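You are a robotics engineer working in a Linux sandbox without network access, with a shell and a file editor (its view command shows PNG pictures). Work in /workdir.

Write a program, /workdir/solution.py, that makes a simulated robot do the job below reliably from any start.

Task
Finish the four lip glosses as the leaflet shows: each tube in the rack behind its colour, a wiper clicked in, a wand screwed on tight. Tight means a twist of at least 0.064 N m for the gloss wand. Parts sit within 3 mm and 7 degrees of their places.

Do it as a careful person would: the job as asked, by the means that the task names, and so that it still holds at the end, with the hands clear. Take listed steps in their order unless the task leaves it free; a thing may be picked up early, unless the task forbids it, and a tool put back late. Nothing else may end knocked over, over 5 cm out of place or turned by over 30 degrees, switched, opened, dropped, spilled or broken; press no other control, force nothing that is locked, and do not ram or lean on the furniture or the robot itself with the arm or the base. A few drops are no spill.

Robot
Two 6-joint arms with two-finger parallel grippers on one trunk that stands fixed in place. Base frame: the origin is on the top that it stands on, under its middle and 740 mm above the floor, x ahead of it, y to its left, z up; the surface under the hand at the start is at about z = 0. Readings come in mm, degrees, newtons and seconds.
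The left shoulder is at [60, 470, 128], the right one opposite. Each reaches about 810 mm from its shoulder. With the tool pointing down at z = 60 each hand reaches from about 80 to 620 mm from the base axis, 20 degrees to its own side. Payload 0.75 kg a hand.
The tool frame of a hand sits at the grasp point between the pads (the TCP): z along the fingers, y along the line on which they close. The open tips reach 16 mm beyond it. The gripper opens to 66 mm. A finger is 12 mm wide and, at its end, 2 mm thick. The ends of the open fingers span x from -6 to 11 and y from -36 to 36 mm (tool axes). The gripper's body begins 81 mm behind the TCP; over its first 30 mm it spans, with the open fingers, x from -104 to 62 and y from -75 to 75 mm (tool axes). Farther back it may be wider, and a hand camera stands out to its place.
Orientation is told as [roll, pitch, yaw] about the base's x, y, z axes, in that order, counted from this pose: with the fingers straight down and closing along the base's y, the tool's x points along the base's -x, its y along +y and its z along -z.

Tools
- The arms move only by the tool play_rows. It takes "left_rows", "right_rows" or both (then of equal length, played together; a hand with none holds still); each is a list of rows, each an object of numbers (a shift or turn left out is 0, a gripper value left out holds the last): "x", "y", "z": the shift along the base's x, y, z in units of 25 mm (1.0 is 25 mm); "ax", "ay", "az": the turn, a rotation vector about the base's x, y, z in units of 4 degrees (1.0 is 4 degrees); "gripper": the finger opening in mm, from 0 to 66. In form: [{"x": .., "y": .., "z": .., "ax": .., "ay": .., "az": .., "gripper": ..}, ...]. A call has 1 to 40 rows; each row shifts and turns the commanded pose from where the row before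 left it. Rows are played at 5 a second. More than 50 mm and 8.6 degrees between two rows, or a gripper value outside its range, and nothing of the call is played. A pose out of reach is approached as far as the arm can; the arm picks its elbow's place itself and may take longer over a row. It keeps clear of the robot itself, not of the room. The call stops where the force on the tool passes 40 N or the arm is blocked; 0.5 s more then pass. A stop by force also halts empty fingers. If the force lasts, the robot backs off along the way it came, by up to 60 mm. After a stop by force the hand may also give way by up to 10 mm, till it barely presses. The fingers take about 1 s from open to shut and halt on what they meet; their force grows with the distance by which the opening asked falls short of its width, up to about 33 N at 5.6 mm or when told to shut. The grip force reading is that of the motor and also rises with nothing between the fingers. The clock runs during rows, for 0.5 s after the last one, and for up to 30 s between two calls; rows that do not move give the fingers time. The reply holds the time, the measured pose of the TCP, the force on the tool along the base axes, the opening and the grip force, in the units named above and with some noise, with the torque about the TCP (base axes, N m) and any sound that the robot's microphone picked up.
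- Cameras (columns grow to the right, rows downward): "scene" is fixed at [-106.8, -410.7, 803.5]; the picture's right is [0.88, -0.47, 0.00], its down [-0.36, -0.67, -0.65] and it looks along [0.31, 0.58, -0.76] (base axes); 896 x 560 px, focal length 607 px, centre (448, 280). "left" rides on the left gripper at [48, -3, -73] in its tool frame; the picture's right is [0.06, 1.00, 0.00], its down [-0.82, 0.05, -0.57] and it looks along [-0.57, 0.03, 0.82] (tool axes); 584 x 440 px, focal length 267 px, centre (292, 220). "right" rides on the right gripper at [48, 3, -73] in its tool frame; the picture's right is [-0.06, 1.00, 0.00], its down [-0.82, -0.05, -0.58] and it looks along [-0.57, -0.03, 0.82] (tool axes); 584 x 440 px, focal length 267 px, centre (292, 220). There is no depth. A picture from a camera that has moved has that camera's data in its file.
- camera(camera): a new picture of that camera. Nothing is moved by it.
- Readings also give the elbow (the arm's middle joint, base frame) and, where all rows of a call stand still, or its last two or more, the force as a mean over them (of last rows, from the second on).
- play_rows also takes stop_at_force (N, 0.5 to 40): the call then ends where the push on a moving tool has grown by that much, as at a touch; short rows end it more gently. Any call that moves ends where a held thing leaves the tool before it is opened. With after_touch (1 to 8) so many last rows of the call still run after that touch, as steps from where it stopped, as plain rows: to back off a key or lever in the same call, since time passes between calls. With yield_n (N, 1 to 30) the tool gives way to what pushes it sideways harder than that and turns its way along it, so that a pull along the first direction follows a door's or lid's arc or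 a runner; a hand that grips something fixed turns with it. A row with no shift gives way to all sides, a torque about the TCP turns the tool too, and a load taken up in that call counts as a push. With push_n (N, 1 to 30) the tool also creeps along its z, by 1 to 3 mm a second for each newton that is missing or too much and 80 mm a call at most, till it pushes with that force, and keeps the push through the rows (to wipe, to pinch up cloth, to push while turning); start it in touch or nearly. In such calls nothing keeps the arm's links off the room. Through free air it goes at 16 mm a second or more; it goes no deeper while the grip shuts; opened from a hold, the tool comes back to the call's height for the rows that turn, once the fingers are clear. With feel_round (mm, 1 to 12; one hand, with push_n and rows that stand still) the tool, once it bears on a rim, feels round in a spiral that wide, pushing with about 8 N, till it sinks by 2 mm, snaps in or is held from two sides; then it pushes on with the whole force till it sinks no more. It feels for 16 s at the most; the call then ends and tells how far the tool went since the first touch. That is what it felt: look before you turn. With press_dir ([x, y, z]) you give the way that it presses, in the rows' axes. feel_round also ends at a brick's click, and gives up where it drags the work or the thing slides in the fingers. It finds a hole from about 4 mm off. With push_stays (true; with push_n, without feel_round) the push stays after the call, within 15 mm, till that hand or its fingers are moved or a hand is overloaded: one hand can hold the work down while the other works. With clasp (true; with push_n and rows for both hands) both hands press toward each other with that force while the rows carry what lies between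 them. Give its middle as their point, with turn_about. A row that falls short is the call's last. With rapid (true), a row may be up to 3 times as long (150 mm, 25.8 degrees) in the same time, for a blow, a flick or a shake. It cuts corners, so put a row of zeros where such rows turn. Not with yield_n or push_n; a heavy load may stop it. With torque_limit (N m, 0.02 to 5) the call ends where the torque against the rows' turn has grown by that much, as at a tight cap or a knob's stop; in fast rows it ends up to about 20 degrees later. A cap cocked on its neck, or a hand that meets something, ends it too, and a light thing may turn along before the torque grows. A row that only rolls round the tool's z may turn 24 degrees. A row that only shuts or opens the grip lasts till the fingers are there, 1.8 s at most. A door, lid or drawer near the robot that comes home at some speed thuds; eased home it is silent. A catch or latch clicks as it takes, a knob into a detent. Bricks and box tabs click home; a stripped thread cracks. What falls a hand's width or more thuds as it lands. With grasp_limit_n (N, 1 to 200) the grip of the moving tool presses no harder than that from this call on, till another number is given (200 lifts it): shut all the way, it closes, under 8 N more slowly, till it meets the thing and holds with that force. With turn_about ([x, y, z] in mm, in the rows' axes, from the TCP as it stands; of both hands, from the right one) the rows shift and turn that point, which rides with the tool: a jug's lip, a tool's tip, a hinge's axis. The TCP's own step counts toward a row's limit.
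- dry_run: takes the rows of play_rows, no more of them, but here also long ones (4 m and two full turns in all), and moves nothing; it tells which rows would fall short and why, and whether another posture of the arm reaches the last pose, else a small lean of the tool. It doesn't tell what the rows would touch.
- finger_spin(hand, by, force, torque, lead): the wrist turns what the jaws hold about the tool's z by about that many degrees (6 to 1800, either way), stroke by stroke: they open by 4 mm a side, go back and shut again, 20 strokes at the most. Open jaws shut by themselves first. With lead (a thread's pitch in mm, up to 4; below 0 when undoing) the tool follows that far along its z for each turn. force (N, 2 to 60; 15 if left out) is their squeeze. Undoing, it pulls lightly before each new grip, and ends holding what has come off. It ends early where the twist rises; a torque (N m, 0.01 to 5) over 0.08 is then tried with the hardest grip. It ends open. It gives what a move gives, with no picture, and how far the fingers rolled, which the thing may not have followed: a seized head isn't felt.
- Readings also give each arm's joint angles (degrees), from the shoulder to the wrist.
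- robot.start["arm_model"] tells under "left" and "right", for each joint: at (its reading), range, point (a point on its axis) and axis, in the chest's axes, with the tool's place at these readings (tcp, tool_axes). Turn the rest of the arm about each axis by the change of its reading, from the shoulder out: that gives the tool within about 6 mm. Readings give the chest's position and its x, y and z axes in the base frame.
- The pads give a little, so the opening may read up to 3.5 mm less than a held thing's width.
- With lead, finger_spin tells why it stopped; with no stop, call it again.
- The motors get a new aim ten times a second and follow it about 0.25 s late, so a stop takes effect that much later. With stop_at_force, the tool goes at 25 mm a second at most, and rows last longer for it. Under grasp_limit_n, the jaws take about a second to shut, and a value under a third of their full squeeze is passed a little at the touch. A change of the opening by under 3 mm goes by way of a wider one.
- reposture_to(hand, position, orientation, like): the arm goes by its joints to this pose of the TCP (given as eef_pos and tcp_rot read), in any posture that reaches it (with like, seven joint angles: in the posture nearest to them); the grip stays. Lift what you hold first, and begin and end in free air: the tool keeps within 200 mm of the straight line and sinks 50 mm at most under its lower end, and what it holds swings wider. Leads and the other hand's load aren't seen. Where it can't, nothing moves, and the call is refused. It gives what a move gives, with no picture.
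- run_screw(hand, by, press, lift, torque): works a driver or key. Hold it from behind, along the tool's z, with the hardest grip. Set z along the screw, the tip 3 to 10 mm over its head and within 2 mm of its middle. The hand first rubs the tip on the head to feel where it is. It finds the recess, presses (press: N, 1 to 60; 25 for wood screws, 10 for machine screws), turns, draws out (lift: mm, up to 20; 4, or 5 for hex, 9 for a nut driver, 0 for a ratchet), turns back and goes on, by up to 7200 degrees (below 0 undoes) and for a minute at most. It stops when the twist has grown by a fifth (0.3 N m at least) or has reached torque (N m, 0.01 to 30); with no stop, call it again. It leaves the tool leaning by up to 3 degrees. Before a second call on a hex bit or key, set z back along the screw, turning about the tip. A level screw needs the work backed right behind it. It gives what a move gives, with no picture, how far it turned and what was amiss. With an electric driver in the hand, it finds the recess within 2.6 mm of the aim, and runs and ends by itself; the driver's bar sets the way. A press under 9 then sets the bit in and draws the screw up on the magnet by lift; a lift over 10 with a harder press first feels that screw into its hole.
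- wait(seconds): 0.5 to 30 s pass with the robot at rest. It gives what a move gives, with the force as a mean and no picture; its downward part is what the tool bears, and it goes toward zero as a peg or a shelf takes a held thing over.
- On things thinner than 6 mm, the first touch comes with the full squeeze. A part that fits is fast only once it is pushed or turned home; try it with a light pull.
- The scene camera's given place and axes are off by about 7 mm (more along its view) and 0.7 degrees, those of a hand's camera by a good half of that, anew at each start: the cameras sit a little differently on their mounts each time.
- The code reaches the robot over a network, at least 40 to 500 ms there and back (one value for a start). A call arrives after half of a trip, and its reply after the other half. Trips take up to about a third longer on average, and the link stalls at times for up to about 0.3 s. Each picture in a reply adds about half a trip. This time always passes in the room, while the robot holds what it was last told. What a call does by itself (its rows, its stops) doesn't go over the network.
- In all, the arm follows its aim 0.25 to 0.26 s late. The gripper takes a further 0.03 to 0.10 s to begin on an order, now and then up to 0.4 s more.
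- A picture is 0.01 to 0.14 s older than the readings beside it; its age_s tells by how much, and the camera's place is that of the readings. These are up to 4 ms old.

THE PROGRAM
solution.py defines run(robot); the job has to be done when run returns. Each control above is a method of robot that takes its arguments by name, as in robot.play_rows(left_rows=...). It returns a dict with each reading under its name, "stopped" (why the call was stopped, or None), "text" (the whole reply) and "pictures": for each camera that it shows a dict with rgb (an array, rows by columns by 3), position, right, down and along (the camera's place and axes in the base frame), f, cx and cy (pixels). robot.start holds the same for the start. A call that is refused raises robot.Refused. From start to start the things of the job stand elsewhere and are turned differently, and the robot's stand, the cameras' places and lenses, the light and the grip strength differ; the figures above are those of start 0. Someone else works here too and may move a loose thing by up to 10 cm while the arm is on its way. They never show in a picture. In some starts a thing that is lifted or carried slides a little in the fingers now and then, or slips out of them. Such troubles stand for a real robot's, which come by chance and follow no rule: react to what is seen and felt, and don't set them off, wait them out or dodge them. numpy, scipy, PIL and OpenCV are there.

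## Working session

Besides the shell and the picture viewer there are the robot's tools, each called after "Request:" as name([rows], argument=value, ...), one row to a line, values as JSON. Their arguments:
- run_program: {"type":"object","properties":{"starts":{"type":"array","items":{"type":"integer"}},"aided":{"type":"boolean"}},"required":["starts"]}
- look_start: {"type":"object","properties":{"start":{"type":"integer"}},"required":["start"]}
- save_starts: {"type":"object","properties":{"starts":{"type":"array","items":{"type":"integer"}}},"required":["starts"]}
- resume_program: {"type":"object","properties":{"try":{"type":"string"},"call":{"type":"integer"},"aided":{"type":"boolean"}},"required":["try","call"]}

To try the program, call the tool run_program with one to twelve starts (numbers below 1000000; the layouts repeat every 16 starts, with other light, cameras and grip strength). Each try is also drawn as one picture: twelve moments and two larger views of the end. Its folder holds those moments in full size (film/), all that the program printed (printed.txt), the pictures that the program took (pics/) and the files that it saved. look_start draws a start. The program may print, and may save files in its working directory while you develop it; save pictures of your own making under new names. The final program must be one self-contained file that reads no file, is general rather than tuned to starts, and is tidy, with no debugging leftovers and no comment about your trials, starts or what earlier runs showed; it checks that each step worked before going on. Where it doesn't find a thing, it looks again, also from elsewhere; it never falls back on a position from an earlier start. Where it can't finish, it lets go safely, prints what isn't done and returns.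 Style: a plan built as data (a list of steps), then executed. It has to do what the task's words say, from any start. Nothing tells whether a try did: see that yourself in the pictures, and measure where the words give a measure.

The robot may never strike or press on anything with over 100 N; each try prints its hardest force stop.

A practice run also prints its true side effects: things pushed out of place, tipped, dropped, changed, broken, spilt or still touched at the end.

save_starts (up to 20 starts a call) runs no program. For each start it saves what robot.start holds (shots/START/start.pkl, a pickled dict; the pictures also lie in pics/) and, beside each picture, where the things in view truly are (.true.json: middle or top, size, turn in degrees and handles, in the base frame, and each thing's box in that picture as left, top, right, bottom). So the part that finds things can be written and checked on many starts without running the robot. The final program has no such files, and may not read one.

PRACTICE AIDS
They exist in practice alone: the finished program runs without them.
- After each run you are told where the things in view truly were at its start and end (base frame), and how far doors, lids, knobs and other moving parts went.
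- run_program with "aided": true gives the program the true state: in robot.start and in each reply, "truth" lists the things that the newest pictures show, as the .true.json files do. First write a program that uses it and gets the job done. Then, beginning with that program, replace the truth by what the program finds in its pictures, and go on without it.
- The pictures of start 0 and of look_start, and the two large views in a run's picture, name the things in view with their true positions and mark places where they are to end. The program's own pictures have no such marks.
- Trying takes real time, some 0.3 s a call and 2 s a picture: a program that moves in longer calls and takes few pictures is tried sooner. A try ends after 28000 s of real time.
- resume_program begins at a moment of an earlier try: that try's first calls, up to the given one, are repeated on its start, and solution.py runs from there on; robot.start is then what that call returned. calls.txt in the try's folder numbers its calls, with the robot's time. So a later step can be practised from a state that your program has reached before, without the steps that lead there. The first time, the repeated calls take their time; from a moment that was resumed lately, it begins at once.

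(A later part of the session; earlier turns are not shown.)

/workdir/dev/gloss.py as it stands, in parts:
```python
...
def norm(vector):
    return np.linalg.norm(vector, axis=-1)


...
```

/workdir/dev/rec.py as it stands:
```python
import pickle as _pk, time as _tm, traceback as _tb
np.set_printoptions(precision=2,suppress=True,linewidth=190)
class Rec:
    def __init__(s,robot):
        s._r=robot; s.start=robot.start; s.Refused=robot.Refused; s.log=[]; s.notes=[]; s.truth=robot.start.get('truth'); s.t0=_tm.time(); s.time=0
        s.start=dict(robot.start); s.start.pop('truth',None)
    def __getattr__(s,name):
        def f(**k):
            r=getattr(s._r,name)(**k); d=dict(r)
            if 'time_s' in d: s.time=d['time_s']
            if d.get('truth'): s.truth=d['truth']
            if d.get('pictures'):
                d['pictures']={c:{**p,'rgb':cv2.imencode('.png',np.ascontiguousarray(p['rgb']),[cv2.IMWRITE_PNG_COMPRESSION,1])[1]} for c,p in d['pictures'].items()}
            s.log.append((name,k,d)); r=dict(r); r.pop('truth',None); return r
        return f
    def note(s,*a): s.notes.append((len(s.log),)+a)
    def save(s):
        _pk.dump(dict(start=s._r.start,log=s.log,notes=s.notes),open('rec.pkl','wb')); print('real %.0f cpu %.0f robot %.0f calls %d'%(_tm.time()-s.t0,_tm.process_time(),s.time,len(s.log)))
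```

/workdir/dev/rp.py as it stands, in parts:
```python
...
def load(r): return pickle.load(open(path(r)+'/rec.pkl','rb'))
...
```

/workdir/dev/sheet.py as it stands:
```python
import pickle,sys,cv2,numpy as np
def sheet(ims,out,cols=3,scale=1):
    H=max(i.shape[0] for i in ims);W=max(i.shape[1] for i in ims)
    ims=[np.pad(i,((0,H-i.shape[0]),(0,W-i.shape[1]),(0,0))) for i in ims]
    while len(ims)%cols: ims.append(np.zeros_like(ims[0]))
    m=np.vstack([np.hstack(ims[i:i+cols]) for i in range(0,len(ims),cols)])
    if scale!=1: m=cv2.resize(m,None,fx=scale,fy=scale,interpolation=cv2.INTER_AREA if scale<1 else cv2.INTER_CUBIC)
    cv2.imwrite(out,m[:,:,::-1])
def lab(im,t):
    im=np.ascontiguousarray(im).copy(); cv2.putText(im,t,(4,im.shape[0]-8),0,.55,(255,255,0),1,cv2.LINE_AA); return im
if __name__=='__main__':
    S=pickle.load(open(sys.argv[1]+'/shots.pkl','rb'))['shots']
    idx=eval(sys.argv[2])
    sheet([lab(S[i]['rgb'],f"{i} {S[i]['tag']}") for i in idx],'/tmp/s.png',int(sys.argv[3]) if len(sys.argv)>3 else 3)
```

```bash
cd /workdir; cat src/70_bench.py src/85_finish.py src/90_plan.py
```

```text
# ---------------------------------------------------------------- the bench

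PARK = (240, 440, 280)
SURVEY = [(260, 370, -90), (340, 320, -90), (360, 170, 45), (300, 170, 90), (260, 270, 0), (180, 270, -90)]
SEAT_TOPS = {TUBE: 64.0, WIPER: 68.5, WAND: 96.0}


class Bench:
    """What stands where, as the hands' cameras have seen it, and how the hands get about."""

    def __init__(self, robot):
        self.arms = [Arm(robot, "left"), Arm(robot, "right")]
        self.calibration = Calibration(self.arms)
        self.known = False      # whether what follows can be trusted
        self.order = None       # the colours of the rack's dots
        self.fixtures = {}      # by kind: rack, trays, leaflet
        self.loose = []         # parts that are still to be used
        self.mounted = {}       # by kind and colour: parts in the rack
        self.clicked = set()
        self.turned = dict.fromkeys(COLOURS, 0.0)
        self.parked = set()

    def blocks(self, *without):
        things = [*self.fixtures.values(), *self.loose, *self.mounted.values()]
        return [each for thing in things if thing not in without for each in thing.blocks()]

    def solids(self, *without):
        return Solids(ROOM + self.blocks(*without))

    def nearest_arm(self, point):
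        return min(self.arms, key=lambda arm: norm(point - arm.shoulder))

    def seat(self, kind, colour):
        """A part as it will stand in the rack: a tube in its pocket, a wiper or a wand on that tube."""
        pose = self.fixtures[RACK].pose @ Pose(at_height(POCKETS[self.order.index(colour)], SEAT_TOPS[kind]))
        return Thing(kind, pose, colour)

    def column(self, colour):
        return [part for part in self.mounted.values() if part.colour == colour]

    def set_rack(self, pose):
        rack = self.fixtures.setdefault(RACK, Thing(RACK, pose))
        for part in self.mounted.values():
            part.pose = pose @ rack.pose.inverse() @ part.pose
        rack.pose = pose

    # ------------------------------------------------------------ getting about

    def travel(self, arm, goal, width=None):
        """Take a hand up, across and down to the goal, with the other one parked."""
        for other in self.arms:
            if other is not arm:
                self.park(other)
        self.parked.discard(arm)
        self.move(arm, goal, width)

    def park(self, arm):
        if arm not in self.parked:
            self.move(arm, Pose(np.multiply(PARK, [1, arm.side, 1]), hand_axes(0)), OPEN)
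            self.parked.add(arm)

    def move(self, arm, goal, width):
        width = None if arm.load else width
        balls, solids = hand_balls(max(arm.width, width or 0), arm.load), self.solids()
        start, end = raised(arm.pose(), balls), raised(goal, balls)
        if start.place[2] > arm.pose().place[2] + 10:
            rise = arm.line(arm.q, start)
            arm.follow(rise[np.isfinite(rise).all(1)])
        last = arm.joints_for(end)
        if not np.isfinite(last).all():
            raise Trouble(f"the {arm.name} arm does not reach {goal.place.round()}")
        middle = arm.pose((arm.q + last) / 2)
        inward = unit((arm.shoulder - middle.place) * [1, 1, 0])
        vias = [arm.joints_for(middle.shifted(UP * up + inward * back))
                for up, back in ((30, 0), (60, 30), (30, 80), (110, 80), (60, 160), (110, -40))]
        paths = [arm.sweep(arm.q, last)] + [np.vstack([arm.sweep(arm.q, via), arm.sweep(via, last)])
                                            for via in vias if arm.chain.allows(via)]
        best = (-np.inf, None)
        for path in paths:
            gaps = clearance(arm, path, balls, solids)
            spare = gaps.min() - min(14, gaps[0] - 2, gaps[-1] - 2)
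            best = max(best, (spare, path), key=lambda each: each[0])
            if spare >= 0:
                break
        if best[0] < -8:
            raise Trouble(f"the {arm.name} hand has no free way to {goal.place.round()}")
        path = best[1]
        if end.place[2] > goal.place[2] + 1:
            path = np.vstack([path, last, last, arm.line(last, goal, 20)])
        arm.follow(path, width)

    def vantage(self, arm, poses, points, width, without=(), earlier=(), bias=0.0):
        """Of these tool poses, the free one that shows the points best and is least like the earlier views."""
        tools, solids = stack(poses), self.solids(*without)
        q = arm.joints_for(tools)
        costs = strain(arm, q) / 2 + bias + 8 * (1 - in_sight(arm, tools, points, width, solids))
        rays = unit(tools.place + tools.axes @ arm.mount().place - points.mean(0))
        for view in earlier:
            apart = norm(rays - unit(view.camera.place - points.mean(0)))
            costs += np.nan_to_num(4 * np.exp(-apart / 0.35) + 2 * np.exp(-np.abs(q[:, 5] - view.q[5]) / 50))
        for i in np.argsort(costs)[:np.isfinite(costs).sum()]:
            if clearance(arm, q[i], hand_balls(width, arm.load), self.solids()) > 8:
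                return poses[i]
        raise Trouble(f"the {arm.name} camera has no free view of {points.mean(0).round()}")

    def look_round(self, arm, points, count, without=(), height=CLEAR + 22):
        """Pictures of some points from different sides."""
        views = []
        for _ in range(count):
            poses = poses_around(arm, points.mean(0), height)
            if LEAFLET not in self.fixtures:
                poses = [pose for pose in poses if pose.place[0] < 400]
            detour = np.nan_to_num(np.abs(arm.joints_for(stack(poses)) - arm.q).max(1)) / 200
            self.travel(arm, self.vantage(arm, poses, points, OPEN, without, views, detour), OPEN)
            views.append(arm.look())
        return views

    # ------------------------------------------------------------ finding everything

    def survey(self, shift=0.0):
        """Look over the whole bench with both hands, and find all that the job still needs."""
        self.calibration.touched()
        views = []
        for arm in self.arms:
            for x, y, facing in SURVEY:
                self.travel(arm, Pose([x + shift, arm.side * (y + shift), 270], hand_axes(arm.side * facing, -25)), OPEN)
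                views.append(arm.look())
            if not len(self.calibration.rows[arm]):
                self.calibration.see_fingers(views[-len(SURVEY):])
        views += self.survey_rack(views)
        self.survey_trays(views)
        self.loose = []
        for kind in SLOTS:
            self.survey_slots(views, kind)
        for kind in (TUBE, WAND, WIPER):
            self.survey_strays(views, kind)
        self.name_colours(views)
        self.known = True

    def survey_rack(self, views):
        """Find the rack and calibrate by its dots. Gives the pictures that were taken for that."""
        for view in views:
            view.aim()
        if not self.order:
            orders = [found[1] for found in map(find_rack, views) if found]
            if not orders:
                raise Trouble("no picture shows the rack with its four colours")
            self.order = max(orders, key=orders.count)
        if not sum(map(self.sight_rack, views)):
            raise Trouble("no picture shows the rack")
        closer = []
        for arm in self.arms[::-1] if LEAFLET not in self.fixtures else []:
            closer += self.look_round(arm, self.fixtures[RACK].pose.outer(DOTS), 4, height=190)
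        for view in closer:
            self.sight_rack(view)
        return closer

    def sight_rack(self, view):
        view.aim()
        found = find_rack(view, self.order)
        if found:
            self.set_rack(self.calibration.see(view, RACK, found[0], *found[2:]))
        return bool(found)

    def survey_trays(self, views):
        for view in views:
            view.aim()
        poses = find_trays(views)
        if TUBE_TRAY in self.fixtures:
            options = [(kind, pose @ Pose(0 * UP, about_z(90 * i))) for kind in (TUBE_TRAY, WAND_TRAY) for pose in poses for i in range(4)]
            merits = [-norm(self.fixtures[kind].pose.change_to(pose)) for kind, pose in options]
        else:
            options = [(kind, pose @ Pose(0 * UP, about_z(90 * i))) for kind in (TUBE_TRAY, WAND_TRAY) for pose in poses for i in range(4)]
            merits = [sum(self.match_slot(views, part, pose @ Pose(slot), None)[1] ** 2
                          for part, (tray, slots) in SLOTS.items() if tray is kind for slot in slots) for kind, pose in options]
        merits = np.reshape(merits, (2, 2, 4))
        first = int(np.trace(merits.max(2)) < np.trace(merits.max(2)[::-1]))
        for i, j in enumerate((first, 1 - first)):
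            kind, pose = options[8 * i + 4 * j + merits[i, j].argmax()]
            self.fixtures[kind] = Thing(kind, pose)
        for kind in (TUBE_TRAY, WAND_TRAY):
            tray = self.fixtures[kind]
            screens = Solids(self.fixtures[RACK].blocks() + self.fixtures[WAND_TRAY].blocks()[1:])
            self.calibration.see_outline(views, tray, screens)
        self.set_rack(self.calibration.pose_of(RACK))
        for kind in (TUBE_TRAY, WAND_TRAY):
            self.fixtures[kind].pose = self.calibration.pose_of(kind)
        for view in views:
            view.aim()
        self.fixtures[LEAFLET] = Thing(LEAFLET, find_leaflet(views))

    def match_slot(self, views, kind, pose, screens):
        return match(best_views(views, pose.place), kind, [pose], [2.5, 2.5, 1, 0, 0, 0], screens, (6, 4, 2))

    def lacking(self, kind):
        return len(COLOURS) - sum(part.kind is kind for part in [*self.loose, *self.mounted.values()])

    def survey_slots(self, views, kind):
        tray, slots = SLOTS[kind]
        found = [self.match_slot(views, kind, self.fixtures[tray].pose @ Pose(slot), self.solids()) for slot in slots]
        for part, score in sorted(found, key=lambda each: -each[1]):
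            if score > kind.sure - 0.1 and self.lacking(kind):
                self.loose.append(part)

    def survey_strays(self, views, kind):
        """Find the parts that are not in their trays' slots, and make sure of each from close by."""
        if not self.lacking(kind):
            return
        known = self.blocks(self.fixtures[TUBE_TRAY], self.fixtures[WAND_TRAY]) + self.fixtures[WAND_TRAY].blocks()[1:]
        found = [match_stray(best_views(views, point), kind, point, self.solids()) for point in blobs(views, kind, known)]
        for part, score in sorted(found, key=lambda each: -each[1]):
            if not self.lacking(kind) or score < 0.3:
                return
            if any(norm(part.heart() - other.heart()) < 0.8 * kind.width for other in self.loose):
                continue
            closer = self.look_round(self.nearest_arm(part.heart()), part.landmarks(), 3)
            part, score = match_stray(closer, kind, part.heart(), self.solids())
            rival = match_stray(closer, WAND, part.heart(), self.solids())[1] if kind is TUBE else 0
            if score > max(kind.sure, rival):
                part.stray = True
                self.loose.append(part)

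    def name_colours(self, views):
        tubes = [part for part in self.loose if part.kind is TUBE]
        hues = [tube_hue(best_views(views, tube.heart()), tube) for tube in tubes]
        wanted = [colour for colour in COLOURS if (TUBE, colour) not in self.mounted]
        best = min(itertools.permutations(wanted, len(tubes)),
                   key=lambda colours: sum(wrap(hue - TUBE_HUES[colour]) ** 2 for hue, colour in zip(hues, colours)))
        for tube, colour in zip(tubes, best):
            tube.colour = colour
# ---------------------------------------------------------------- clicking and screwing

PITCH = 2.75           # of the wand's thread, which has two turns
CAP_OPENING = 32.0


def click(bench, colour):
    """Press the wiper into the tube's neck with the fingertips, until it snaps."""
    if colour in bench.clicked:
        return
    wiper, solids = bench.mounted[WIPER, colour], bench.solids(*bench.column(colour))
    hold = Pose([3.5, 0, 16], FINGERS_DOWN)
    plans = [(*best_spin(arm, wiper, hold, [0 * UP], 6, solids), arm) for arm in bench.arms]
    _, spin, arm = min(plans, key=lambda plan: plan[0] + 2 * (plan[2] in bench.parked))
    if spin is None:
        raise Trouble(f"no hand reaches the {colour} wiper from above")
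    above = raised(spun(wiper.pose, spin) @ hold.inverse(), hand_balls(OPEN))
    view = look_from_near(bench, arm, above, wiper.landmarks()[:4], (-25, 0, 25), bench.column(colour))
    see_rack(bench, view)
    refit(bench, view, wiper, 2.5)
    goal, snaps = spun(wiper.pose, spin) @ hold.inverse(), arm.snaps
    bench.travel(arm, goal.shifted(UP * 14), 6)
    glide(arm, goal.shifted(UP * 4), hold.place, 6)
    for depth in (4, 10, 16, 22, 28, 34):
        stopped = arm.play(arm.joints_for(stack([goal.shifted(-UP * (depth - left)) for left in (3, 0, 0)])), touching=True)
        if stopped or arm.snaps > snaps:
            break
    arm.go(raised(arm.pose().shifted(UP * 30), hand_balls(6)), 10)
    if arm.snaps == snaps:
        raise Trouble(f"the {colour} wiper did not snap in")
    bench.clicked.add(colour)


def over_cap(arm, top, roll):
    """The posture with the pads round a cap whose top is there, and the wrist rolled clockwise by so much."""
    return np.r_[arm.joints_for(Pose(top - UP * 6, FINGERS_DOWN))[:5], arm.chain.sense * roll]


def free_rolls(bench, arm, wand):
    """The longest run of wrist rolls over the cap at which the hand stays clear of everything."""
    rolls = np.arange(-140, 141, 10)
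    q = np.array([over_cap(arm, wand.pose.place - UP * 5, roll) for roll in rolls])
    if not arm.chain.allows(q).all():
        raise Trouble(f"the {arm.name} hand does not reach the {wand.colour} wand from above")
    free = clearance(arm, q, hand_balls(CAP_OPENING), bench.solids(*bench.column(wand.colour))) > 6
    run = max((list(rolls[[i for i, _ in group]]) for clear, group in itertools.groupby(enumerate(free), lambda each: each[1]) if clear),
              key=len, default=[0])
    if run[-1] - run[0] < 50:
        raise Trouble(f"there is no room to turn the {wand.colour} wand")
    return run[0], run[-1] - 25 * (run[-1] < rolls[-1])


def tighten(bench, colour):
    """Screw the wand down stroke by stroke, and draw it tight against the end of its thread."""
    wand = bench.mounted[WAND, colour]
    arm = bench.nearest_arm(wand.pose.place)
    first, last = free_rolls(bench, arm, wand)
    above = raised(arm.pose(over_cap(arm, wand.pose.place, first)), hand_balls(OPEN), CLEAR + 10)
    view = look_from_near(bench, arm, above, wand.landmarks(), (-25, 0, 25), bench.column(colour))
    see_rack(bench, view)
    refit(bench, view, wand, 2.5)

    def posture(roll, further=0.0):
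        return over_cap(arm, wand.pose.place - UP * PITCH * min(bench.turned[colour] + further, 720) / 360, roll)

    def twist(by, step, limit):
        """Turn the cap on, and tell whether the twist grew to the limit."""
        start = arm.chain.sense * arm.q[5]
        stopped = arm.play(np.linspace(arm.q, posture(start + by, by), int(by / step) + 2)[1:], torque_limit=limit)
        bench.turned[colour] += arm.chain.sense * arm.q[5] - start
        return bool(stopped)

    bench.travel(arm, arm.pose(posture(first)).shifted(UP * 34), CAP_OPENING)
    arm.settle(arm.pose(posture(first)).shifted(UP * 32), (0, 0, 11), 1.5, 3, 2.5)
    glide(arm, arm.pose(posture(first)), (0, 0, 11), 16)
    tight, budget = False, bench.turned[colour] + 1100
    try:
        while not tight:
            if abs(arm.grip(0) - WAND.width) > 3:
                raise Trouble(f"the fingers do not hold the {colour} cap")
            while not tight and last - arm.chain.sense * arm.q[5] > 10:
                tight = twist(min(100, last - arm.chain.sense * arm.q[5]), 8, 0.06) and twist(26, 1.5, 0.13)
            arm.grip(CAP_OPENING)
            if not tight:
                if bench.turned[colour] > budget:
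                    raise Trouble(f"the {colour} wand turns without getting tight")
                arm.follow(arm.sweep(arm.q, posture(first)))
                arm.settle(arm.pose(posture(first)), (0, 0, 11), 1, 1.5, 3, 3)
    finally:
        arm.grip(CAP_OPENING)
        arm.go(raised(arm.pose().shifted(UP * 30), hand_balls(CAP_OPENING)), 14)
    if bench.turned[colour] < 480:
        raise Trouble(f"the {colour} wand stuck after {bench.turned[colour]:.0f} degrees")
# ---------------------------------------------------------------- the plan

Step = collections.namedtuple("Step", "text colour action arguments")
TRIES = 4


def build_plan():
    """The leaflet's steps: all tubes, then all wipers, then all wands."""
    plan = [Step("stand the tube in the rack", colour, mount, (TUBE, colour)) for colour in COLOURS]
    for colour in COLOURS:
        plan.append(Step("set a wiper in the neck", colour, mount, (WIPER, colour)))
        plan.append(Step("click the wiper in", colour, click, (colour,)))
    plan += [Step("set a wand in the tube", colour, mount, (WAND, colour)) for colour in COLOURS]
    plan += [Step("screw the wand tight", colour, tighten, (colour,)) for colour in COLOURS]
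    return plan


def carry_out(bench, step, troubles):
    """Do one step; after trouble, look over the bench anew and try again. Tells whether it worked."""
    for attempt in range(TRIES):
        try:
            if not bench.known:
                bench.survey(shift=(0, 0, 20, -20)[attempt])
            step.action(bench, *step.arguments)
            return True
        except troubles as trouble:
            print(f"{step.colour}, {step.text}: {trouble}")
            bench.known = False
    return False


def run(robot):
    bench, troubles, undone = Bench(robot), (Trouble, robot.Refused), []
    for step in build_plan():
        if any(step.colour == earlier.colour for earlier in undone) or not carry_out(bench, step, troubles):
            undone.append(step)
    for arm in bench.arms:
        try:
            bench.park(arm)
        except troubles as trouble:
            print(f"parking: {trouble}")
    for step in undone:
        print(f"Not done: {step.colour}, {step.text}")
    if not undone:
        print("All four glosses are finished.")
```

```bash
cd /workdir; cat src/80_carry.py; cat dev/trace.py dev/build.py
```

```text
# ---------------------------------------------------------------- carrying a part to its seat

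Carry = collections.namedtuple("Carry", "cost arm part hold spin shifts opening")
ENTRIES = {TUBE: (4, 11, 18, 23), WIPER: (3, 8), WAND: (5, 14, 30, 44, 51)}      # depths by which a part is let in
RETRIES = [(0, 0), (0, 0), (1.5, 0), (-1.5, 0), (0, 1.5), (0, -1.5), (3, 0), (-3, 0)]


def spun(pose, spin):
    return pose @ Pose(0 * UP, about_z(spin))


def seat_spin(bench, arm, seat, hold):
    shifts = [0 * UP, ENTRIES[seat.kind][-1] * UP]
    return best_spin(arm, seat, hold, shifts, seat.kind.width + 10, bench.solids(*bench.column(seat.colour)))


def plan_carry(bench, parts, seat):
    """The easiest way to take one of the parts to the seat. A stray goes first, while the rack has room."""
    ways = {part: (way_out(part, bench.solids(part)), bench.solids(part)) for part in parts}
    best = Carry(np.inf, *[None] * 6)
    for lean, arm in itertools.product((0, 10, 20, 30, 40, 50, 55, 60, 65, 70), bench.arms):
        bonuses = {part: 14 * part.stray for part in parts if part.upright() or lean > 30}
        if not bonuses or lean / 8 - max(bonuses.values()) > best.cost:
            continue
        hold = hold_of(seat.kind, lean)
        base = lean / 8 + seat_spin(bench, arm, seat, hold)[0]
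        for part, (play, extra) in itertools.product(bonuses, ((11, 0), (6, 2.5))):
            if base + extra - bonuses[part] < best.cost:
                shifts, solids = ways[part]
                cost, spin = best_spin(arm, part, hold, shifts, seat.kind.width + play, solids)
                if base + extra + cost - bonuses[part] < best.cost:
                    best = Carry(base + extra + cost - bonuses[part], arm, part, hold, spin, shifts, seat.kind.width + play)
    if best.part is None:
        raise Trouble(f"no hand can bring a {seat.kind.name} to the {seat.colour} pocket")
    return best


def refit(bench, view, part, slack):
    """Bring a part's place up to date from one picture. Its height and its tilt are known better than that."""
    level = np.abs(part.pose.axes[2]) < 0.7
    guesses = [part.pose.shifted(shift) for shift in box(*[(-slack, 0, slack)] * 2, (0,))]
    spread = [*np.where(level, slack, 0.6), *np.where(level | (not part.stray), 0, 3)]
    found, score = match([view], part.kind, guesses, spread, bench.solids(part))
    if score < part.kind.sure - 0.15 or norm(found.pose.place - part.pose.place) > 3 * slack:
        raise Trouble(f"the {part.kind.name} is not where it was seen")
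    part.pose = found.pose


def look_from_near(bench, arm, pose, points, steps, without=()):
    """A picture of some points, from the tool's pose or from as little beside it as shows them."""
    poses = poses_beside(pose, steps)
    width = arm.width if arm.load else OPEN
    best = bench.vantage(arm, poses, points, width, without, bias=norm(stack(poses).place - pose.place) / 60)
    bench.travel(arm, best, width)
    return arm.look()


def glide(arm, goal, point, step):
    """Work a point of the tool toward its goal in straight steps, each of which makes up for the last."""
    for left in range(int(norm(arm.miss(goal, point)[:3]) / step), -1, -1):
        way = goal.place - arm.pose().place
        arm.go(goal.shifted(-UP * way[2] * left / (left + 1)), step / 2)
    arm.settle(goal, point)


def take(bench, carry):
    """Find the part again, close the fingers on it and lift it clear. Gives the tool's pose at the grasp."""
    _, arm, part, hold, spin, shifts, opening = carry

    def grasp(shift):
        return (spun(part.pose, spin) @ hold.inverse()).shifted(shift)

    above = raised(grasp(shifts[-1]), hand_balls(OPEN))
    refit(bench, look_from_near(bench, arm, above, part.landmarks(), (-30, 0, 30), (part,)), part, 4)
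    lowest = raised(grasp(shifts[-1]), hand_balls(opening), part.balls()[:, 2:].sum(1).max() + 10)
    nears = [lowest.shifted(UP * rise) for rise in (0, 8, 16, 28, 44)]
    gaps = clearance(arm, arm.joints_for(stack(nears)), hand_balls(opening), bench.solids())
    near = nears[np.argmax(np.minimum(gaps, 7))]
    bench.travel(arm, near, opening)
    refit(bench, arm.look(), part, 2)
    arm.settle(grasp(shifts[-1] + UP * (near.place - grasp(shifts[-1]).place)[2]), part.kind.pad, 1.5, 3, 2.5)
    for shift in shifts[::-1]:
        glide(arm, grasp(shift), part.kind.pad, 16)
    width = arm.grip(0, part.kind.squeeze)
    if not 0.65 * part.kind.width < width < part.kind.width + 2.5:
        arm.grip(opening)
        raise Trouble(f"the fingers shut to {width:.1f} mm, not on the {part.kind.name}")
    origin, arm.load = arm.pose(), Thing(part.kind, hold, part.colour)
    bench.loose.remove(part)
    for shift in shifts[1:]:
        arm.go(origin.shifted(shift), 8)
    arm.go(raised(origin.shifted(shifts[-1]), hand_balls(width, arm.load)), 12)
    return origin


def check_load(view):
    """Measure how the part lies in the fingers: it may have slid or swung."""
    load = view.arm.load
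    pad = Pose(load.kind.pad)
    held = [view.tool @ load.pose]
    slid = [view.tool @ pad @ Pose(0 * UP, turn([0, swung, 0])) @ pad.inverse() @ load.pose @ Pose(UP * slide * load.kind.length)
            for slide in (0.06, -0.06, -0.13, -0.2) for swung in (-12, 0, 12)]
    spread = [2, 0.7, 2, 1, 4, 1.5 * (load.kind is TUBE)]
    found, score = match([view], load.kind, held, spread, None)
    if score < 0.75:
        other, better = match([view], load.kind, slid, spread, None)
        if better > score + 0.1:
            found, score = other, better
    if score < 0.2 or view.width < 0.6 * load.kind.width:
        raise Trouble(f"the {load.kind.name} is not in the fingers")
    load.pose = view.tool.inverse() @ found.pose


def see_rack(bench, view):
    """The rack's pose as one picture has it, or None. The bench follows suit."""
    rack, load, found = bench.fixtures[RACK], view.arm.load, find_rack(view, bench.order)
    screens = Solids(ROOM + bench.blocks(rack) + (placed(load.blocks(), view.tool) if load else []))
    moved = found and norm(found[0].place - rack.pose.place) > 6
    pose, score = fit([view], RACK.shape, found[0] if moved else rack.pose, [3, 3, 1.5, 0.3, 0.3, 1.5], (8, 5, 3, 2), screens)
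    if score < 0.5:
        return None
    bench.set_rack(Pose(at_height(pose.place, 0), about_z(heading(pose.axes[:, 0]))))
    return pose


def find_seat(bench, arm, colour):
    """With the part held high, look for the rack, which may have been moved. Gives the part's spin for its seat."""
    for attempt in range(6):
        seat, rack = bench.seat(arm.load.kind, colour), bench.fixtures[RACK].pose
        spin = seat_spin(bench, arm, seat, arm.load.pose)[1]
        if spin is None:
            raise Trouble(f"the {colour} pocket is out of this grasp's reach")
        above = raised(spun(seat.pose, spin) @ arm.load.pose.inverse(), hand_balls(arm.width, arm.load), CLEAR + 25 * bool(attempt))
        points = rack.outer(DOTS + ring(8, 0)[::8, None]).reshape(-1, 3) + 70 * bool(attempt) * about_z(100 * attempt)[0]
        view = look_from_near(bench, arm, above, points, (-80, -40, 0, 40, 80))
        check_load(view)
        if see_rack(bench, view) and norm(bench.seat(arm.load.kind, colour).pose.change_to(seat.pose)) < 12:
            return spin
    raise Trouble("the rack is not where it was seen")


def aim_at_mouth(bench, arm, colour, spin):
    """Look at the part and at the opening that takes it in one picture. Gives the part's pose at that mouth."""
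    kind, entry = arm.load.kind, ENTRIES[arm.load.kind][-1] - 1
    mouth = spun(bench.seat(kind, colour).pose, spin).shifted(UP * entry)
    below = bench.column(colour)[-1:]
    if below:
        points = below[0].pose.outer(ring(7, 0)[::4])
    else:
        dots = bench.fixtures[RACK].pose.outer(DOTS)
        points = (dots[norm(dots - mouth.outer(-UP * kind.length)).argsort()[:3]] + ring(8, 0)[::8, None]).reshape(-1, 3)
    hover = (mouth @ arm.load.pose.inverse()).shifted(UP * (24 if below else 44))
    view = look_from_near(bench, arm, hover, points, (-44, -22, 0, 22, 44), below)
    check_load(view)
    planned, rack = bench.fixtures[RACK].pose, see_rack(bench, view)
    if rack:
        mouth = rack @ planned.inverse() @ mouth
    elif not below:
        raise Trouble("the rack does not show from close by")
    for part in below:
        guess = Pose(at_height(part.pose.place, part.pose.place[2] + (rack.place[2] if rack else 0)), part.pose.axes)
        screens = Solids(bench.blocks(part) + placed(arm.load.blocks(), view.tool))
        guesses = [guess.shifted(shift) for shift in box(*[(-2.5, 0, 2.5)] * 2, (0,))]
        found, score = match([view], part.kind, guesses, [2, 2, 0.5, 1, 1, 0], screens, (5, 3, 2))
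        if score < 0.25:
            raise Trouble(f"the {colour} {part.kind.name} does not show in the rack")
        mouth = Pose(at_height(found.pose.place, mouth.place[2]), mouth.axes)
    return mouth


def let_in(arm, goal, depths):
    """Lower the hand from the goal by these depths in turn, until something holds it up. Tells how deep it got."""
    for last, depth in zip((0,) + depths, depths):
        arm.follow(arm.joints_for(stack([goal.shifted(-UP * each) for each in np.linspace(last, depth, 4)[1:]])), touching=True)
        reached = goal.place[2] - arm.pose().place[2]
        if reached < depth - 4:
            break
    return reached


def release(arm):
    opening, arm.load = arm.load.kind.width + 10, None
    arm.grip(opening)
    arm.go(raised(arm.pose().shifted(UP * 30), hand_balls(opening)), 14)


def put(bench, arm, colour):
    """Let the part that the hand holds into its seat, and let go of it."""
    kind, spin = arm.load.kind, find_seat(bench, arm, colour)
    for offset in RETRIES:
        mouth = aim_at_mouth(bench, arm, colour, spin)
        goal, tip = (mouth @ Pose([*offset, 0])) @ arm.load.pose.inverse(), arm.load.pose.outer(-UP * kind.length)
        arm.go(at_level(goal, arm.pose()), 15)
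        arm.go(goal.shifted(UP * 12), 12)
        glide(arm, goal.shifted(UP * 3), tip, 5)
        if let_in(arm, goal, ENTRIES[kind]) > 0.5 * ENTRIES[kind][-1]:
            return release(arm)
        arm.go(arm.pose().shifted(UP * 25), 8)
    raise Trouble(f"the {kind.name} does not go into its seat")


def at_level(goal, pose):
    return Pose(at_height(goal.place, pose.place[2]), goal.axes)


def put_back(bench, carry, origin):
    """Set the part down where it was taken."""
    arm = carry.arm
    origin = origin @ carry.hold @ arm.load.pose.inverse()
    height = ENTRIES[arm.load.kind][-1]
    bench.travel(arm, origin.shifted(carry.shifts[-1] + UP * (height + 15)))
    glide(arm, origin.shifted(carry.shifts[-1] + UP * height), arm.load.pose.outer(-UP * arm.load.kind.length), 6)
    let_in(arm, origin.shifted(carry.shifts[-1] + UP * height), ENTRIES[arm.load.kind])


def see_seated(bench, arm, kind, colour):
    """Look whether the part stands in its seat, and if so enter it as mounted."""
    seat = bench.seat(kind, colour)
    view = look_from_near(bench, arm, arm.pose(), seat.landmarks()[:4], (-40, 0, 40), bench.column(colour))
    guesses = [seat.pose.shifted(shift) for shift in box(*[(-2.5, 0, 2.5)] * 2, (0,))]
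    part, score = match([view], kind, guesses, [2, 2, 1.5, 1, 1, 0], bench.solids())
    if score < 0.3 or norm(part.pose.place - seat.pose.place) > 5:
        raise Trouble(f"the {kind.name} does not stand in the {colour} seat")
    bench.mounted[kind, colour] = seat


def mount(bench, kind, colour):
    """Bring a part of this kind to its seat in the column of this colour."""
    parts = [part for part in bench.loose if part.kind is kind and part.colour in (None, colour)]
    if not parts:
        raise Trouble(f"no {kind.name} for the {colour} gloss is in the pictures")
    carry = plan_carry(bench, parts, bench.seat(kind, colour))
    arm, snaps = carry.arm, carry.arm.snaps
    try:
        origin = take(bench, carry)
        try:
            put(bench, arm, colour)
        except Trouble:
            if arm.load and arm.width > 0.6 * kind.width:
                put_back(bench, carry, origin)
            raise
    finally:
        if arm.load:
            release(arm)
    see_seated(bench, arm, kind, colour)
    if kind is WIPER and arm.snaps > snaps:
        bench.clicked.add(colour)
# ---- development tracer
_R=None; _depth=[0]; _tf=None; _B=[None]
def _say(*a):
    _tf.write('%4d %6.0f %s%s\n'%(len(_R.log),_R.time,'  '*_depth[0],' '.join(str(x) for x in a))); _tf.flush()
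def _near(kind,c):
    T=[t for t in (_R.truth or []) if kind.name in t['name'] and ('tray' in kind.name)==('tray' in t['name'])]
    if not T: return ''
    t=min(T,key=lambda t:norm(np.array(t['centre'])-c)); return 'err%s tilt%s'%((c-np.array(t['centre'])).round(1),t.get('tilt'))
def _fmt(x):
    if isinstance(x,Thing):
        c=x.pose.outer([0,0,-getattr(x.kind,'length',-27)/2])
        return '<%s %s %s ax%s %s>'%(x.kind.name,x.colour or '',x.pose.place.round(1),x.pose.axis.round(2),_near(x.kind,c))
    if isinstance(x,Pose): return 'P%s%s'%(x.place.round(1),x.axis.round(2))
    if isinstance(x,Kind): return x.name
    if isinstance(x,Arm): return x.name
    if isinstance(x,View): return 'view%d'%x.i
    if isinstance(x,Bench) or isinstance(x,Solids): return ''
    if type(x).__name__=='Carry': return 'cost %.1f %s %s lean %.0f spin %s n%d open %.0f'%(x.cost,_fmt(x.arm),_fmt(x.part),angle_between(x.hold.axis,-UP),x.spin,len(x.shifts),x.opening)
    if isinstance(x,(list,tuple)): return '['+' '.join(_fmt(y) for y in x[:5])+']'
    if isinstance(x,np.ndarray): return str(x.round(1)) if x.size<8 else 'arr'
    if isinstance(x,(float,np.floating)): return '%.2f'%x
    return str(x)
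def _wrap(owner,name,before=True,after=None):
    f=owner[name] if isinstance(owner,dict) else getattr(owner,name)
    def g(*a,**k):
        if before: _say(name,*[_fmt(x) for x in a])
        _depth[0]+=1
        try: r=f(*a,**k)
        except Exception as e:
            _depth[0]-=1; _say(name,'RAISED',repr(e)); raise
        _depth[0]-=1
        if after: 
            t=after(r,*a,**k)
            if t is not None: _say(name,'->',t)
        return r
    g.__name__=name
    if isinstance(owner,dict): owner[name]=g
    else: setattr(owner,name,g)
def _install():
    G=globals()
    def look(v,arm):
        v.i=len(_R.log)-1; _R.note('view',arm.name,'',arm.errors)
    _wrap(Arm,'look',False,look)
    def mt(r,views,kind,*a,**k):
        if len(views)==1: _R.note('match',views[0].i,kind.name,r[0].pose.place,r[0].pose.axes,r[1],views[0].errors); return '%s %s %.2f'%(_fmt(views[0]),_fmt(r[0]),r[1])
    _wrap(G,'match',False,mt)
    def sv(r,B,*a,**k):
        _B[0]=B; _R.note('bench',[(t.kind.name,t.colour,t.stray,t.pose.place,t.pose.axes) for t in [*B.fixtures.values(),*B.loose,*B.mounted.values()]],[a.errors for a in B.arms])
        return ''.join('\n'+' '*16+_fmt(t)+' stray'*t.stray for t in [*B.fixtures.values(),*B.loose])+''.join('\n'+' '*16+str(a.errors.round(2)) for a in B.arms)
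    _wrap(Bench,'survey',True,sv)
    _wrap(Arm,'settle',False,lambda r,arm,goal,point,*a,**k:arm.miss(goal,point).round(1))
    _wrap(Arm,'grip',False,lambda r,arm,*a,**k:'%s: %.1f'%(a,r))
    _wrap(Arm,'call',False,lambda r,arm,rows,**k:'%s STOP %s f%s tw %.3f'%(arm.name,r,arm.force,arm.twist) if r else None)
    res=lambda r,*a,**k:_fmt(r)
    for n in ('plan_carry','match_stray','see_rack','find_seat','aim_at_mouth','let_in','free_rolls'):
        if n in G: _wrap(G,n,False,res)
    for n in _MORE:
        if n in G: _wrap(G,n,True,lambda r,*a,**k:None if r is None else _fmt(r))
    _wrap(G,'check_load',False,lambda r,view:_fmt(view.arm.load.pose))
_MORE=('mount','take','put','put_back','see_seated','click','tighten','release','regrasp','inspect')
_src_run=run
def run(robot):
    global _R,_tf
    _R=Rec(robot); _tf=open('trace.txt','w'); _install()
    try: _src_run(_R)
    except Exception: _tb.print_exc(); _say(_tb.format_exc())
    finally: _R.save()
import glob,sys
def source():
    return '\n\n'.join(open(f).read() for f in sorted(glob.glob('/workdir/src/*.py')))
if __name__=='__main__':
    s=source(); open('/workdir/dev/gloss.py','w').write(s)
    if len(sys.argv)>1:
        t='' if sys.argv[1]=='final' else '\n\n'+open('/workdir/dev/rec.py').read()+'\n\n'+open(sys.argv[1]).read()
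        open('/workdir/solution.py','w').write(s+t)
    compile(s,'gloss','exec'); print(len(s.split('\n')),'lines')
```

View /workdir/start0/pics/000_scene.png

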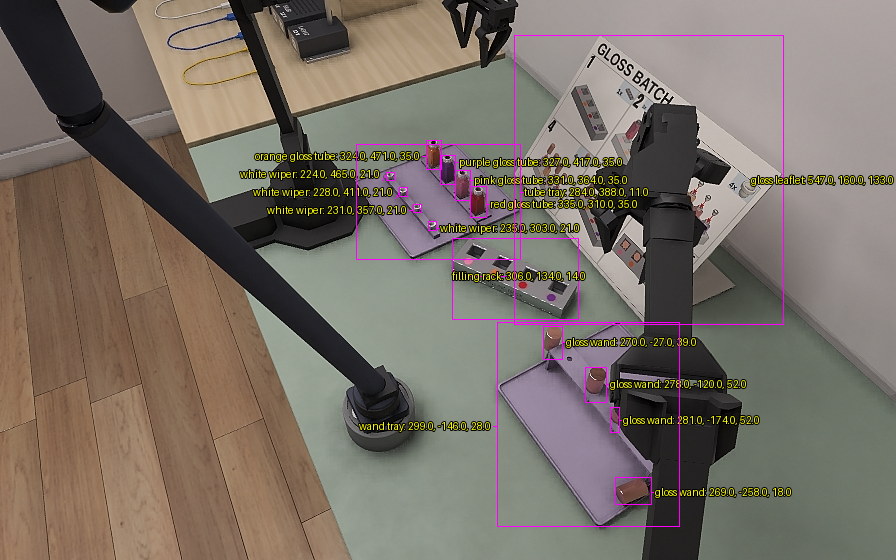

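```bash
cd /workdir/dev; cat t40.py; cat rec.py; cat tr.py; cat tw.py; cat sv.py
```

```text
from rp import *
import re
for r in sys.argv[1:]:
    D=load(r); H=collections.Counter(str(d.get('heard')) for _,_,d in D['log'] if d.get('heard')); print(r,dict(H))
    W={}
    for i,(n,k,d) in enumerate(D['log']):
        for t in d.get('truth') or []:
            if t['name']=='gloss wand' and t['tilt']<4 and 50<t['centre'][2]<60:
                key=next((p for p in W if norm(np.array(p)-t['centre'][:2])<8),tuple(t['centre'][:2])); W.setdefault(key,[]).append((t['centre'][2],t['yaw']))
    for p,L in W.items():
        hi=[y for z,y in L if z>55]; lo=[y for z,y in L if z<53]
        if hi and L[-1][0]<53: print('  ',p,'set',hi[-1],'end',lo[-1],'diff',wrap(lo[-1]-hi[-1]))
import pickle as _pk, time as _tm, traceback as _tb
np.set_printoptions(precision=2,suppress=True,linewidth=190)
class Rec:
    def __init__(s,robot):
        s._r=robot; s.start=robot.start; s.Refused=robot.Refused; s.log=[]; s.notes=[]; s.truth=robot.start.get('truth'); s.t0=_tm.time(); s.time=0
        s.start=dict(robot.start); s.start.pop('truth',None)
    def __getattr__(s,name):
        def f(**k):
            r=getattr(s._r,name)(**k); d=dict(r)
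            if 'time_s' in d: s.time=d['time_s']
            if d.get('truth'): s.truth=d['truth']
            if d.get('pictures'):
                d['pictures']={c:{**p,'rgb':cv2.imencode('.png',np.ascontiguousarray(p['rgb']),[cv2.IMWRITE_PNG_COMPRESSION,1])[1]} for c,p in d['pictures'].items()}
            s.log.append((name,k,d)); r=dict(r); r.pop('truth',None); return r
        return f
    def note(s,*a): s.notes.append((len(s.log),)+a)
    def save(s):
        _pk.dump(dict(start=s._r.start,log=s.log,notes=s.notes),open('rec.pkl','wb')); print('real %.0f cpu %.0f robot %.0f calls %d'%(_tm.time()-s.t0,_tm.process_time(),s.time,len(s.log)))
import sys,re
r,a,b=sys.argv[1],int(sys.argv[2]),int(sys.argv[3]); skip=sys.argv[4].split(',') if len(sys.argv)>4 else []
L=open(f'/workdir/runs/{r}/trace.txt').read().split('\n'); n=0; out=[]
for i,l in enumerate(L):
    m=re.match(r' *(\d+) +(\d+) (.*)',l)
    if m: n=int(m[1]); t=m[3]
    else: t=l.strip()
    if not a<=n<=b or not t.strip(): continue
    if any(s in t for s in skip): continue
    if 'match ->' in t and i+1<len(L) and t.split('<')[0].strip() in L[i+1]: continue
    t=re.sub(r'\[ +','[',t); t=re.sub(r'(?<=\S) +',' ',t); t=t.replace(' ]',']').replace('ax[0. 0. 1.] ','').replace(' -> ',' ').replace(' tilt0','').replace('-0. ','0 ').replace('0. ','0 ').replace('  ',' ')
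    print(n,t)
from rp import *
r,a,b=sys.argv[1],int(sys.argv[2]),int(sys.argv[3]); D=load(r); F=Fake(D); A={h:Arm(F,h) for h in('left','right')}
for i,(name,k,d) in enumerate(D['log']):
    if not a<=i<=b or name=='camera': continue
    h='left' if 'left_rows' in k else 'right'; A[h].read(d); rows=k.get(h+'_rows',[])
    print(i,h[0],len(rows),'lim',k.get('torque_limit'),'q6 %.1f'%A[h].q[5],A[h].reading.place,'f',A[h].force,'tw %.3f'%A[h].twist,'w',A[h].width,d.get('heard') or '',(d['stopped'] or '')[:90])
"""python sv.py out cols scale run:view[:zoom] ...   draws views with the matched shapes"""
from rp import *
KINDS={k.name:k for k in (TUBE,WIPER,WAND,RACK,TUBE_TRAY,WAND_TRAY,LEAFLET)}
_c={}
def get(r):
    if r not in _c:
        D=load(r); F=Fake(D); A={h:Arm(F,h) for h in('left','right')}; V={}
        E={n[0]-1:n[4] for n in D['notes'] if n[1]=='view'}
        for i,(name,k,d) in enumerate(D['log']):
            if name=='camera':
                F.next=decode(d); a=A[k['camera']]; a.errors=E.get(i,a.errors); v=a.look(); v.arm=copy.copy(a); v.truth=d.get('truth',[]); v.i=i; V[i]=v
                v.matches=[(KINDS[n[3]],Pose(n[4],n[5]),n[6]) for n in D['notes'] if n[1]=='match' and n[2]==i]
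            elif 'left_eef_pos' in d:
                for a in A.values(): a.read(d)
        _c[r]=V,D
    return _c[r]
def bench_at(r,i):
    V,D=get(r); n=[n for n in D['notes'] if n[1]=='bench' and n[0]<=i+1][-1]
    T=[]
    for name,col,stray,p,ax in n[2]:
        t=Thing(KINDS[name],Pose(p,ax),col); t.stray=stray; T.append(t)
    return T
def draw(v,extra=(),k=1):
    im=cv2.resize(u8(v),None,fx=k,fy=k,interpolation=cv2.INTER_CUBIC)
    for kind,pose,sc in list(v.matches)+list(extra):
        for u in outl(v,kind.shape,pose): 
            if np.abs(u).max()<3000: cv2.circle(im,tuple((u*k+(k-1)/2).round().astype(int).tolist()),0,(0,255,255),-1)
    return im
if __name__=='__main__':
    cols,k=int(sys.argv[1]),float(sys.argv[2]); ims=[]
    for a in sys.argv[3:]:
        p=a.split(':'); V,D=get(p[0])
        for i in p[1].split(','):
            v=V[int(i)]
            if len(p)>2:
                kind,pose,sc=v.matches[int(p[2])]; im=zoom(v,pose.outer([0,0,-kind.length/3]),int(k),55,[(outl(v,kk.shape,pp),(0,255,255)) for kk,pp,_ in v.matches[-2:]])
            else: im=draw(v,k=k)
            im=np.ascontiguousarray(im); cv2.putText(im,p[0][4:]+':'+i,(4,14),0,.45,(255,255,0),1); ims.append(im)
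    while len(ims)%cols: ims.append(0*ims[0])
    cv2.imwrite('/tmp/s.png',np.vstack([np.hstack(ims[i:i+cols]) for i in range(0,len(ims),cols)])[...,::-1])
```

```bash
cd /workdir/dev; cat rp.py; cat > t42.py <<'E'
from rp import *
r=sys.argv[1]; D=load(r)
W={}
for i,(n,k,d) in enumerate(D['log']):
    for t in d.get('truth') or []:
        if t['name']=='gloss wand' and t['tilt']<6 and 50<t['centre'][2]<62:
            key=next((p for p in W if norm(np.array(p)-t['centre'][:2])<8),tuple(t['centre'][:2])); L=W.setdefault(key,[])
            e=(t['centre'][2],t['yaw'])
            if not L or L[-1][1:]!=e: L.append((i,)+e)
for p,L in W.items(): print(p,L)
E
python t42.py 018_start2; tail -30 ../runs/018_start2/printed.txt; ls ../runs/018_start2
```

```text
import pickle,glob,sys
import gloss
from gloss import *
from sheet import sheet,lab
np.set_printoptions(precision=2,suppress=True,linewidth=190)
def path(r): return r if '/' in r else '/workdir/runs/'+r
def load(r): return pickle.load(open(path(r)+'/rec.pkl','rb'))
def decode(d):
    d=dict(d); d['pictures']={c:{**p,'rgb':cv2.imdecode(p['rgb'],1)} for c,p in d['pictures'].items()}; return d
class Fake:
    def __init__(s,D): s.start=D['start']; s.next=None
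    def camera(s,camera): return s.next
def views(r):
    D=load(r); F=Fake(D); A={h:Arm(F,h) for h in('left','right')}; V=[]; tags={n[0]:n[3] for n in D['notes'] if n[1]=='view'}
    for i,(name,k,d) in enumerate(D['log']):
        if name=='camera':
            F.next=decode(d); v=A[k['camera']].look(); v.tag=tags.get(i+1,''); v.truth=d.get('truth',[]); v.i=i; V.append(v)
        elif 'left_eef_pos' in d:
            for a in A.values(): a.read(d)
    return A,V,D
def u8(v): return np.clip(v.rgb*1.15,0,255).astype('u1')
def zoom(v,P,k=4,w=70,dots=(),raw=False):
    c=v.pixels(np.array(P,float)); x,y=(c-w).round().astype(int)
    im=cv2.warpAffine(u8(v),np.array([[k,0,-x*k+(k-1)/2],[0,k,-y*k+(k-1)/2]],float),(2*w*k,2*w*k),flags=cv2.INTER_CUBIC)
    for px,col in dots:
        for u in np.atleast_2d(px):
            q=((u-[x,y])*k+(k-1)/2)
            if np.abs(q).max()<5000: cv2.circle(im,tuple(q.round().astype(int).tolist()),1,col,-1)
    return im
def outl(v,shape,pose): return np.vstack([v.pixels(v.outline(pose.outer(s[0]))[0]) for s in shape])
def things(V,name):
    T=[]
    for v in V:
        for t in v.truth:
            if name in t['name'] and not any(norm(np.array(u['centre'])-t['centre'])<8 for u in T): T.append(t)
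    return T
def tpose(t): return Pose([t['centre'][0],t['centre'][1],0],about_z(t['yaw']))
(287.0, -164.0) [(0, 52.0, 83.0)]
(281.0, -218.0) [(0, 52.0, 83.0)]
(274.0, -271.0) [(0, 52.0, 83.0)]
(319.0, 2.0) [(797, 58.0, -78.0), (798, 57.0, -78.0), (914, 57.0, -177.0), (915, 59.0, 83.0), (916, 59.0, 2.0), (917, 55.0, 4.0), (921, 55.0, -95.0), (922, 54.0, 164.0), (923, 54.0, 84.0), (924, 53.0, 84.0), (929, 53.0, -15.0), (930, 52.0, -80.0), (931, 52.0, -81.0)]
(273.0, 26.0) [(829, 57.0, -177.0), (942, 57.0, 83.0), (943, 56.0, -17.0), (944, 56.0, -97.0), (945, 55.0, -97.0), (951, 55.0, -96.0), (952, 55.0, 164.0), (953, 54.0, 63.0), (954, 54.0, -17.0), (955, 53.0, -16.0), (960, 54.0, -16.0), (961, 53.0, -116.0), (962, 52.0, -178.0), (963, 52.0, 180.0), (964, 52.0, -180.0)]
(228.0, 50.0) [(863, 57.0, 108.0), (975, 57.0, 8.0), (976, 56.0, -92.0), (977, 56.0, -172.0), (978, 55.0, -171.0), (983, 55.0, 89.0), (984, 57.0, -11.0), (985, 55.0, -91.0), (986, 53.0, -91.0), (992, 54.0, -89.0), (993, 53.0, 171.0), (994, 53.0, 107.0), (995, 53.0, 105.0), (996, 52.0, 106.0)]
(181.0, 74.0) [(901, 57.0, 92.0), (1007, 57.0, -7.0), (1008, 56.0, -107.0), (1009, 56.0, 173.0), (1010, 55.0, 173.0), (1016, 56.0, 173.0), (1017, 55.0, 73.0), (1018, 55.0, -27.0), (1019, 54.0, -107.0), (1020, 53.0, -107.0), (1026, 54.0, -107.0), (1027, 53.0, 154.0), (1028, 53.0, 90.0), (1030, 52.0, 90.0)]
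red, set a wiper in the neck: the wiper does not go into its seat
purple, set a wiper in the neck: the wiper does not go into its seat
purple, set a wiper in the neck: the wiper does not go into its seat
All four glosses are finished.
real 2849 cpu 135 robot 2078 calls 1034
calls.txt
film
film.png
pics
printed.txt
rec.pkl
solution.py
trace.txt
```

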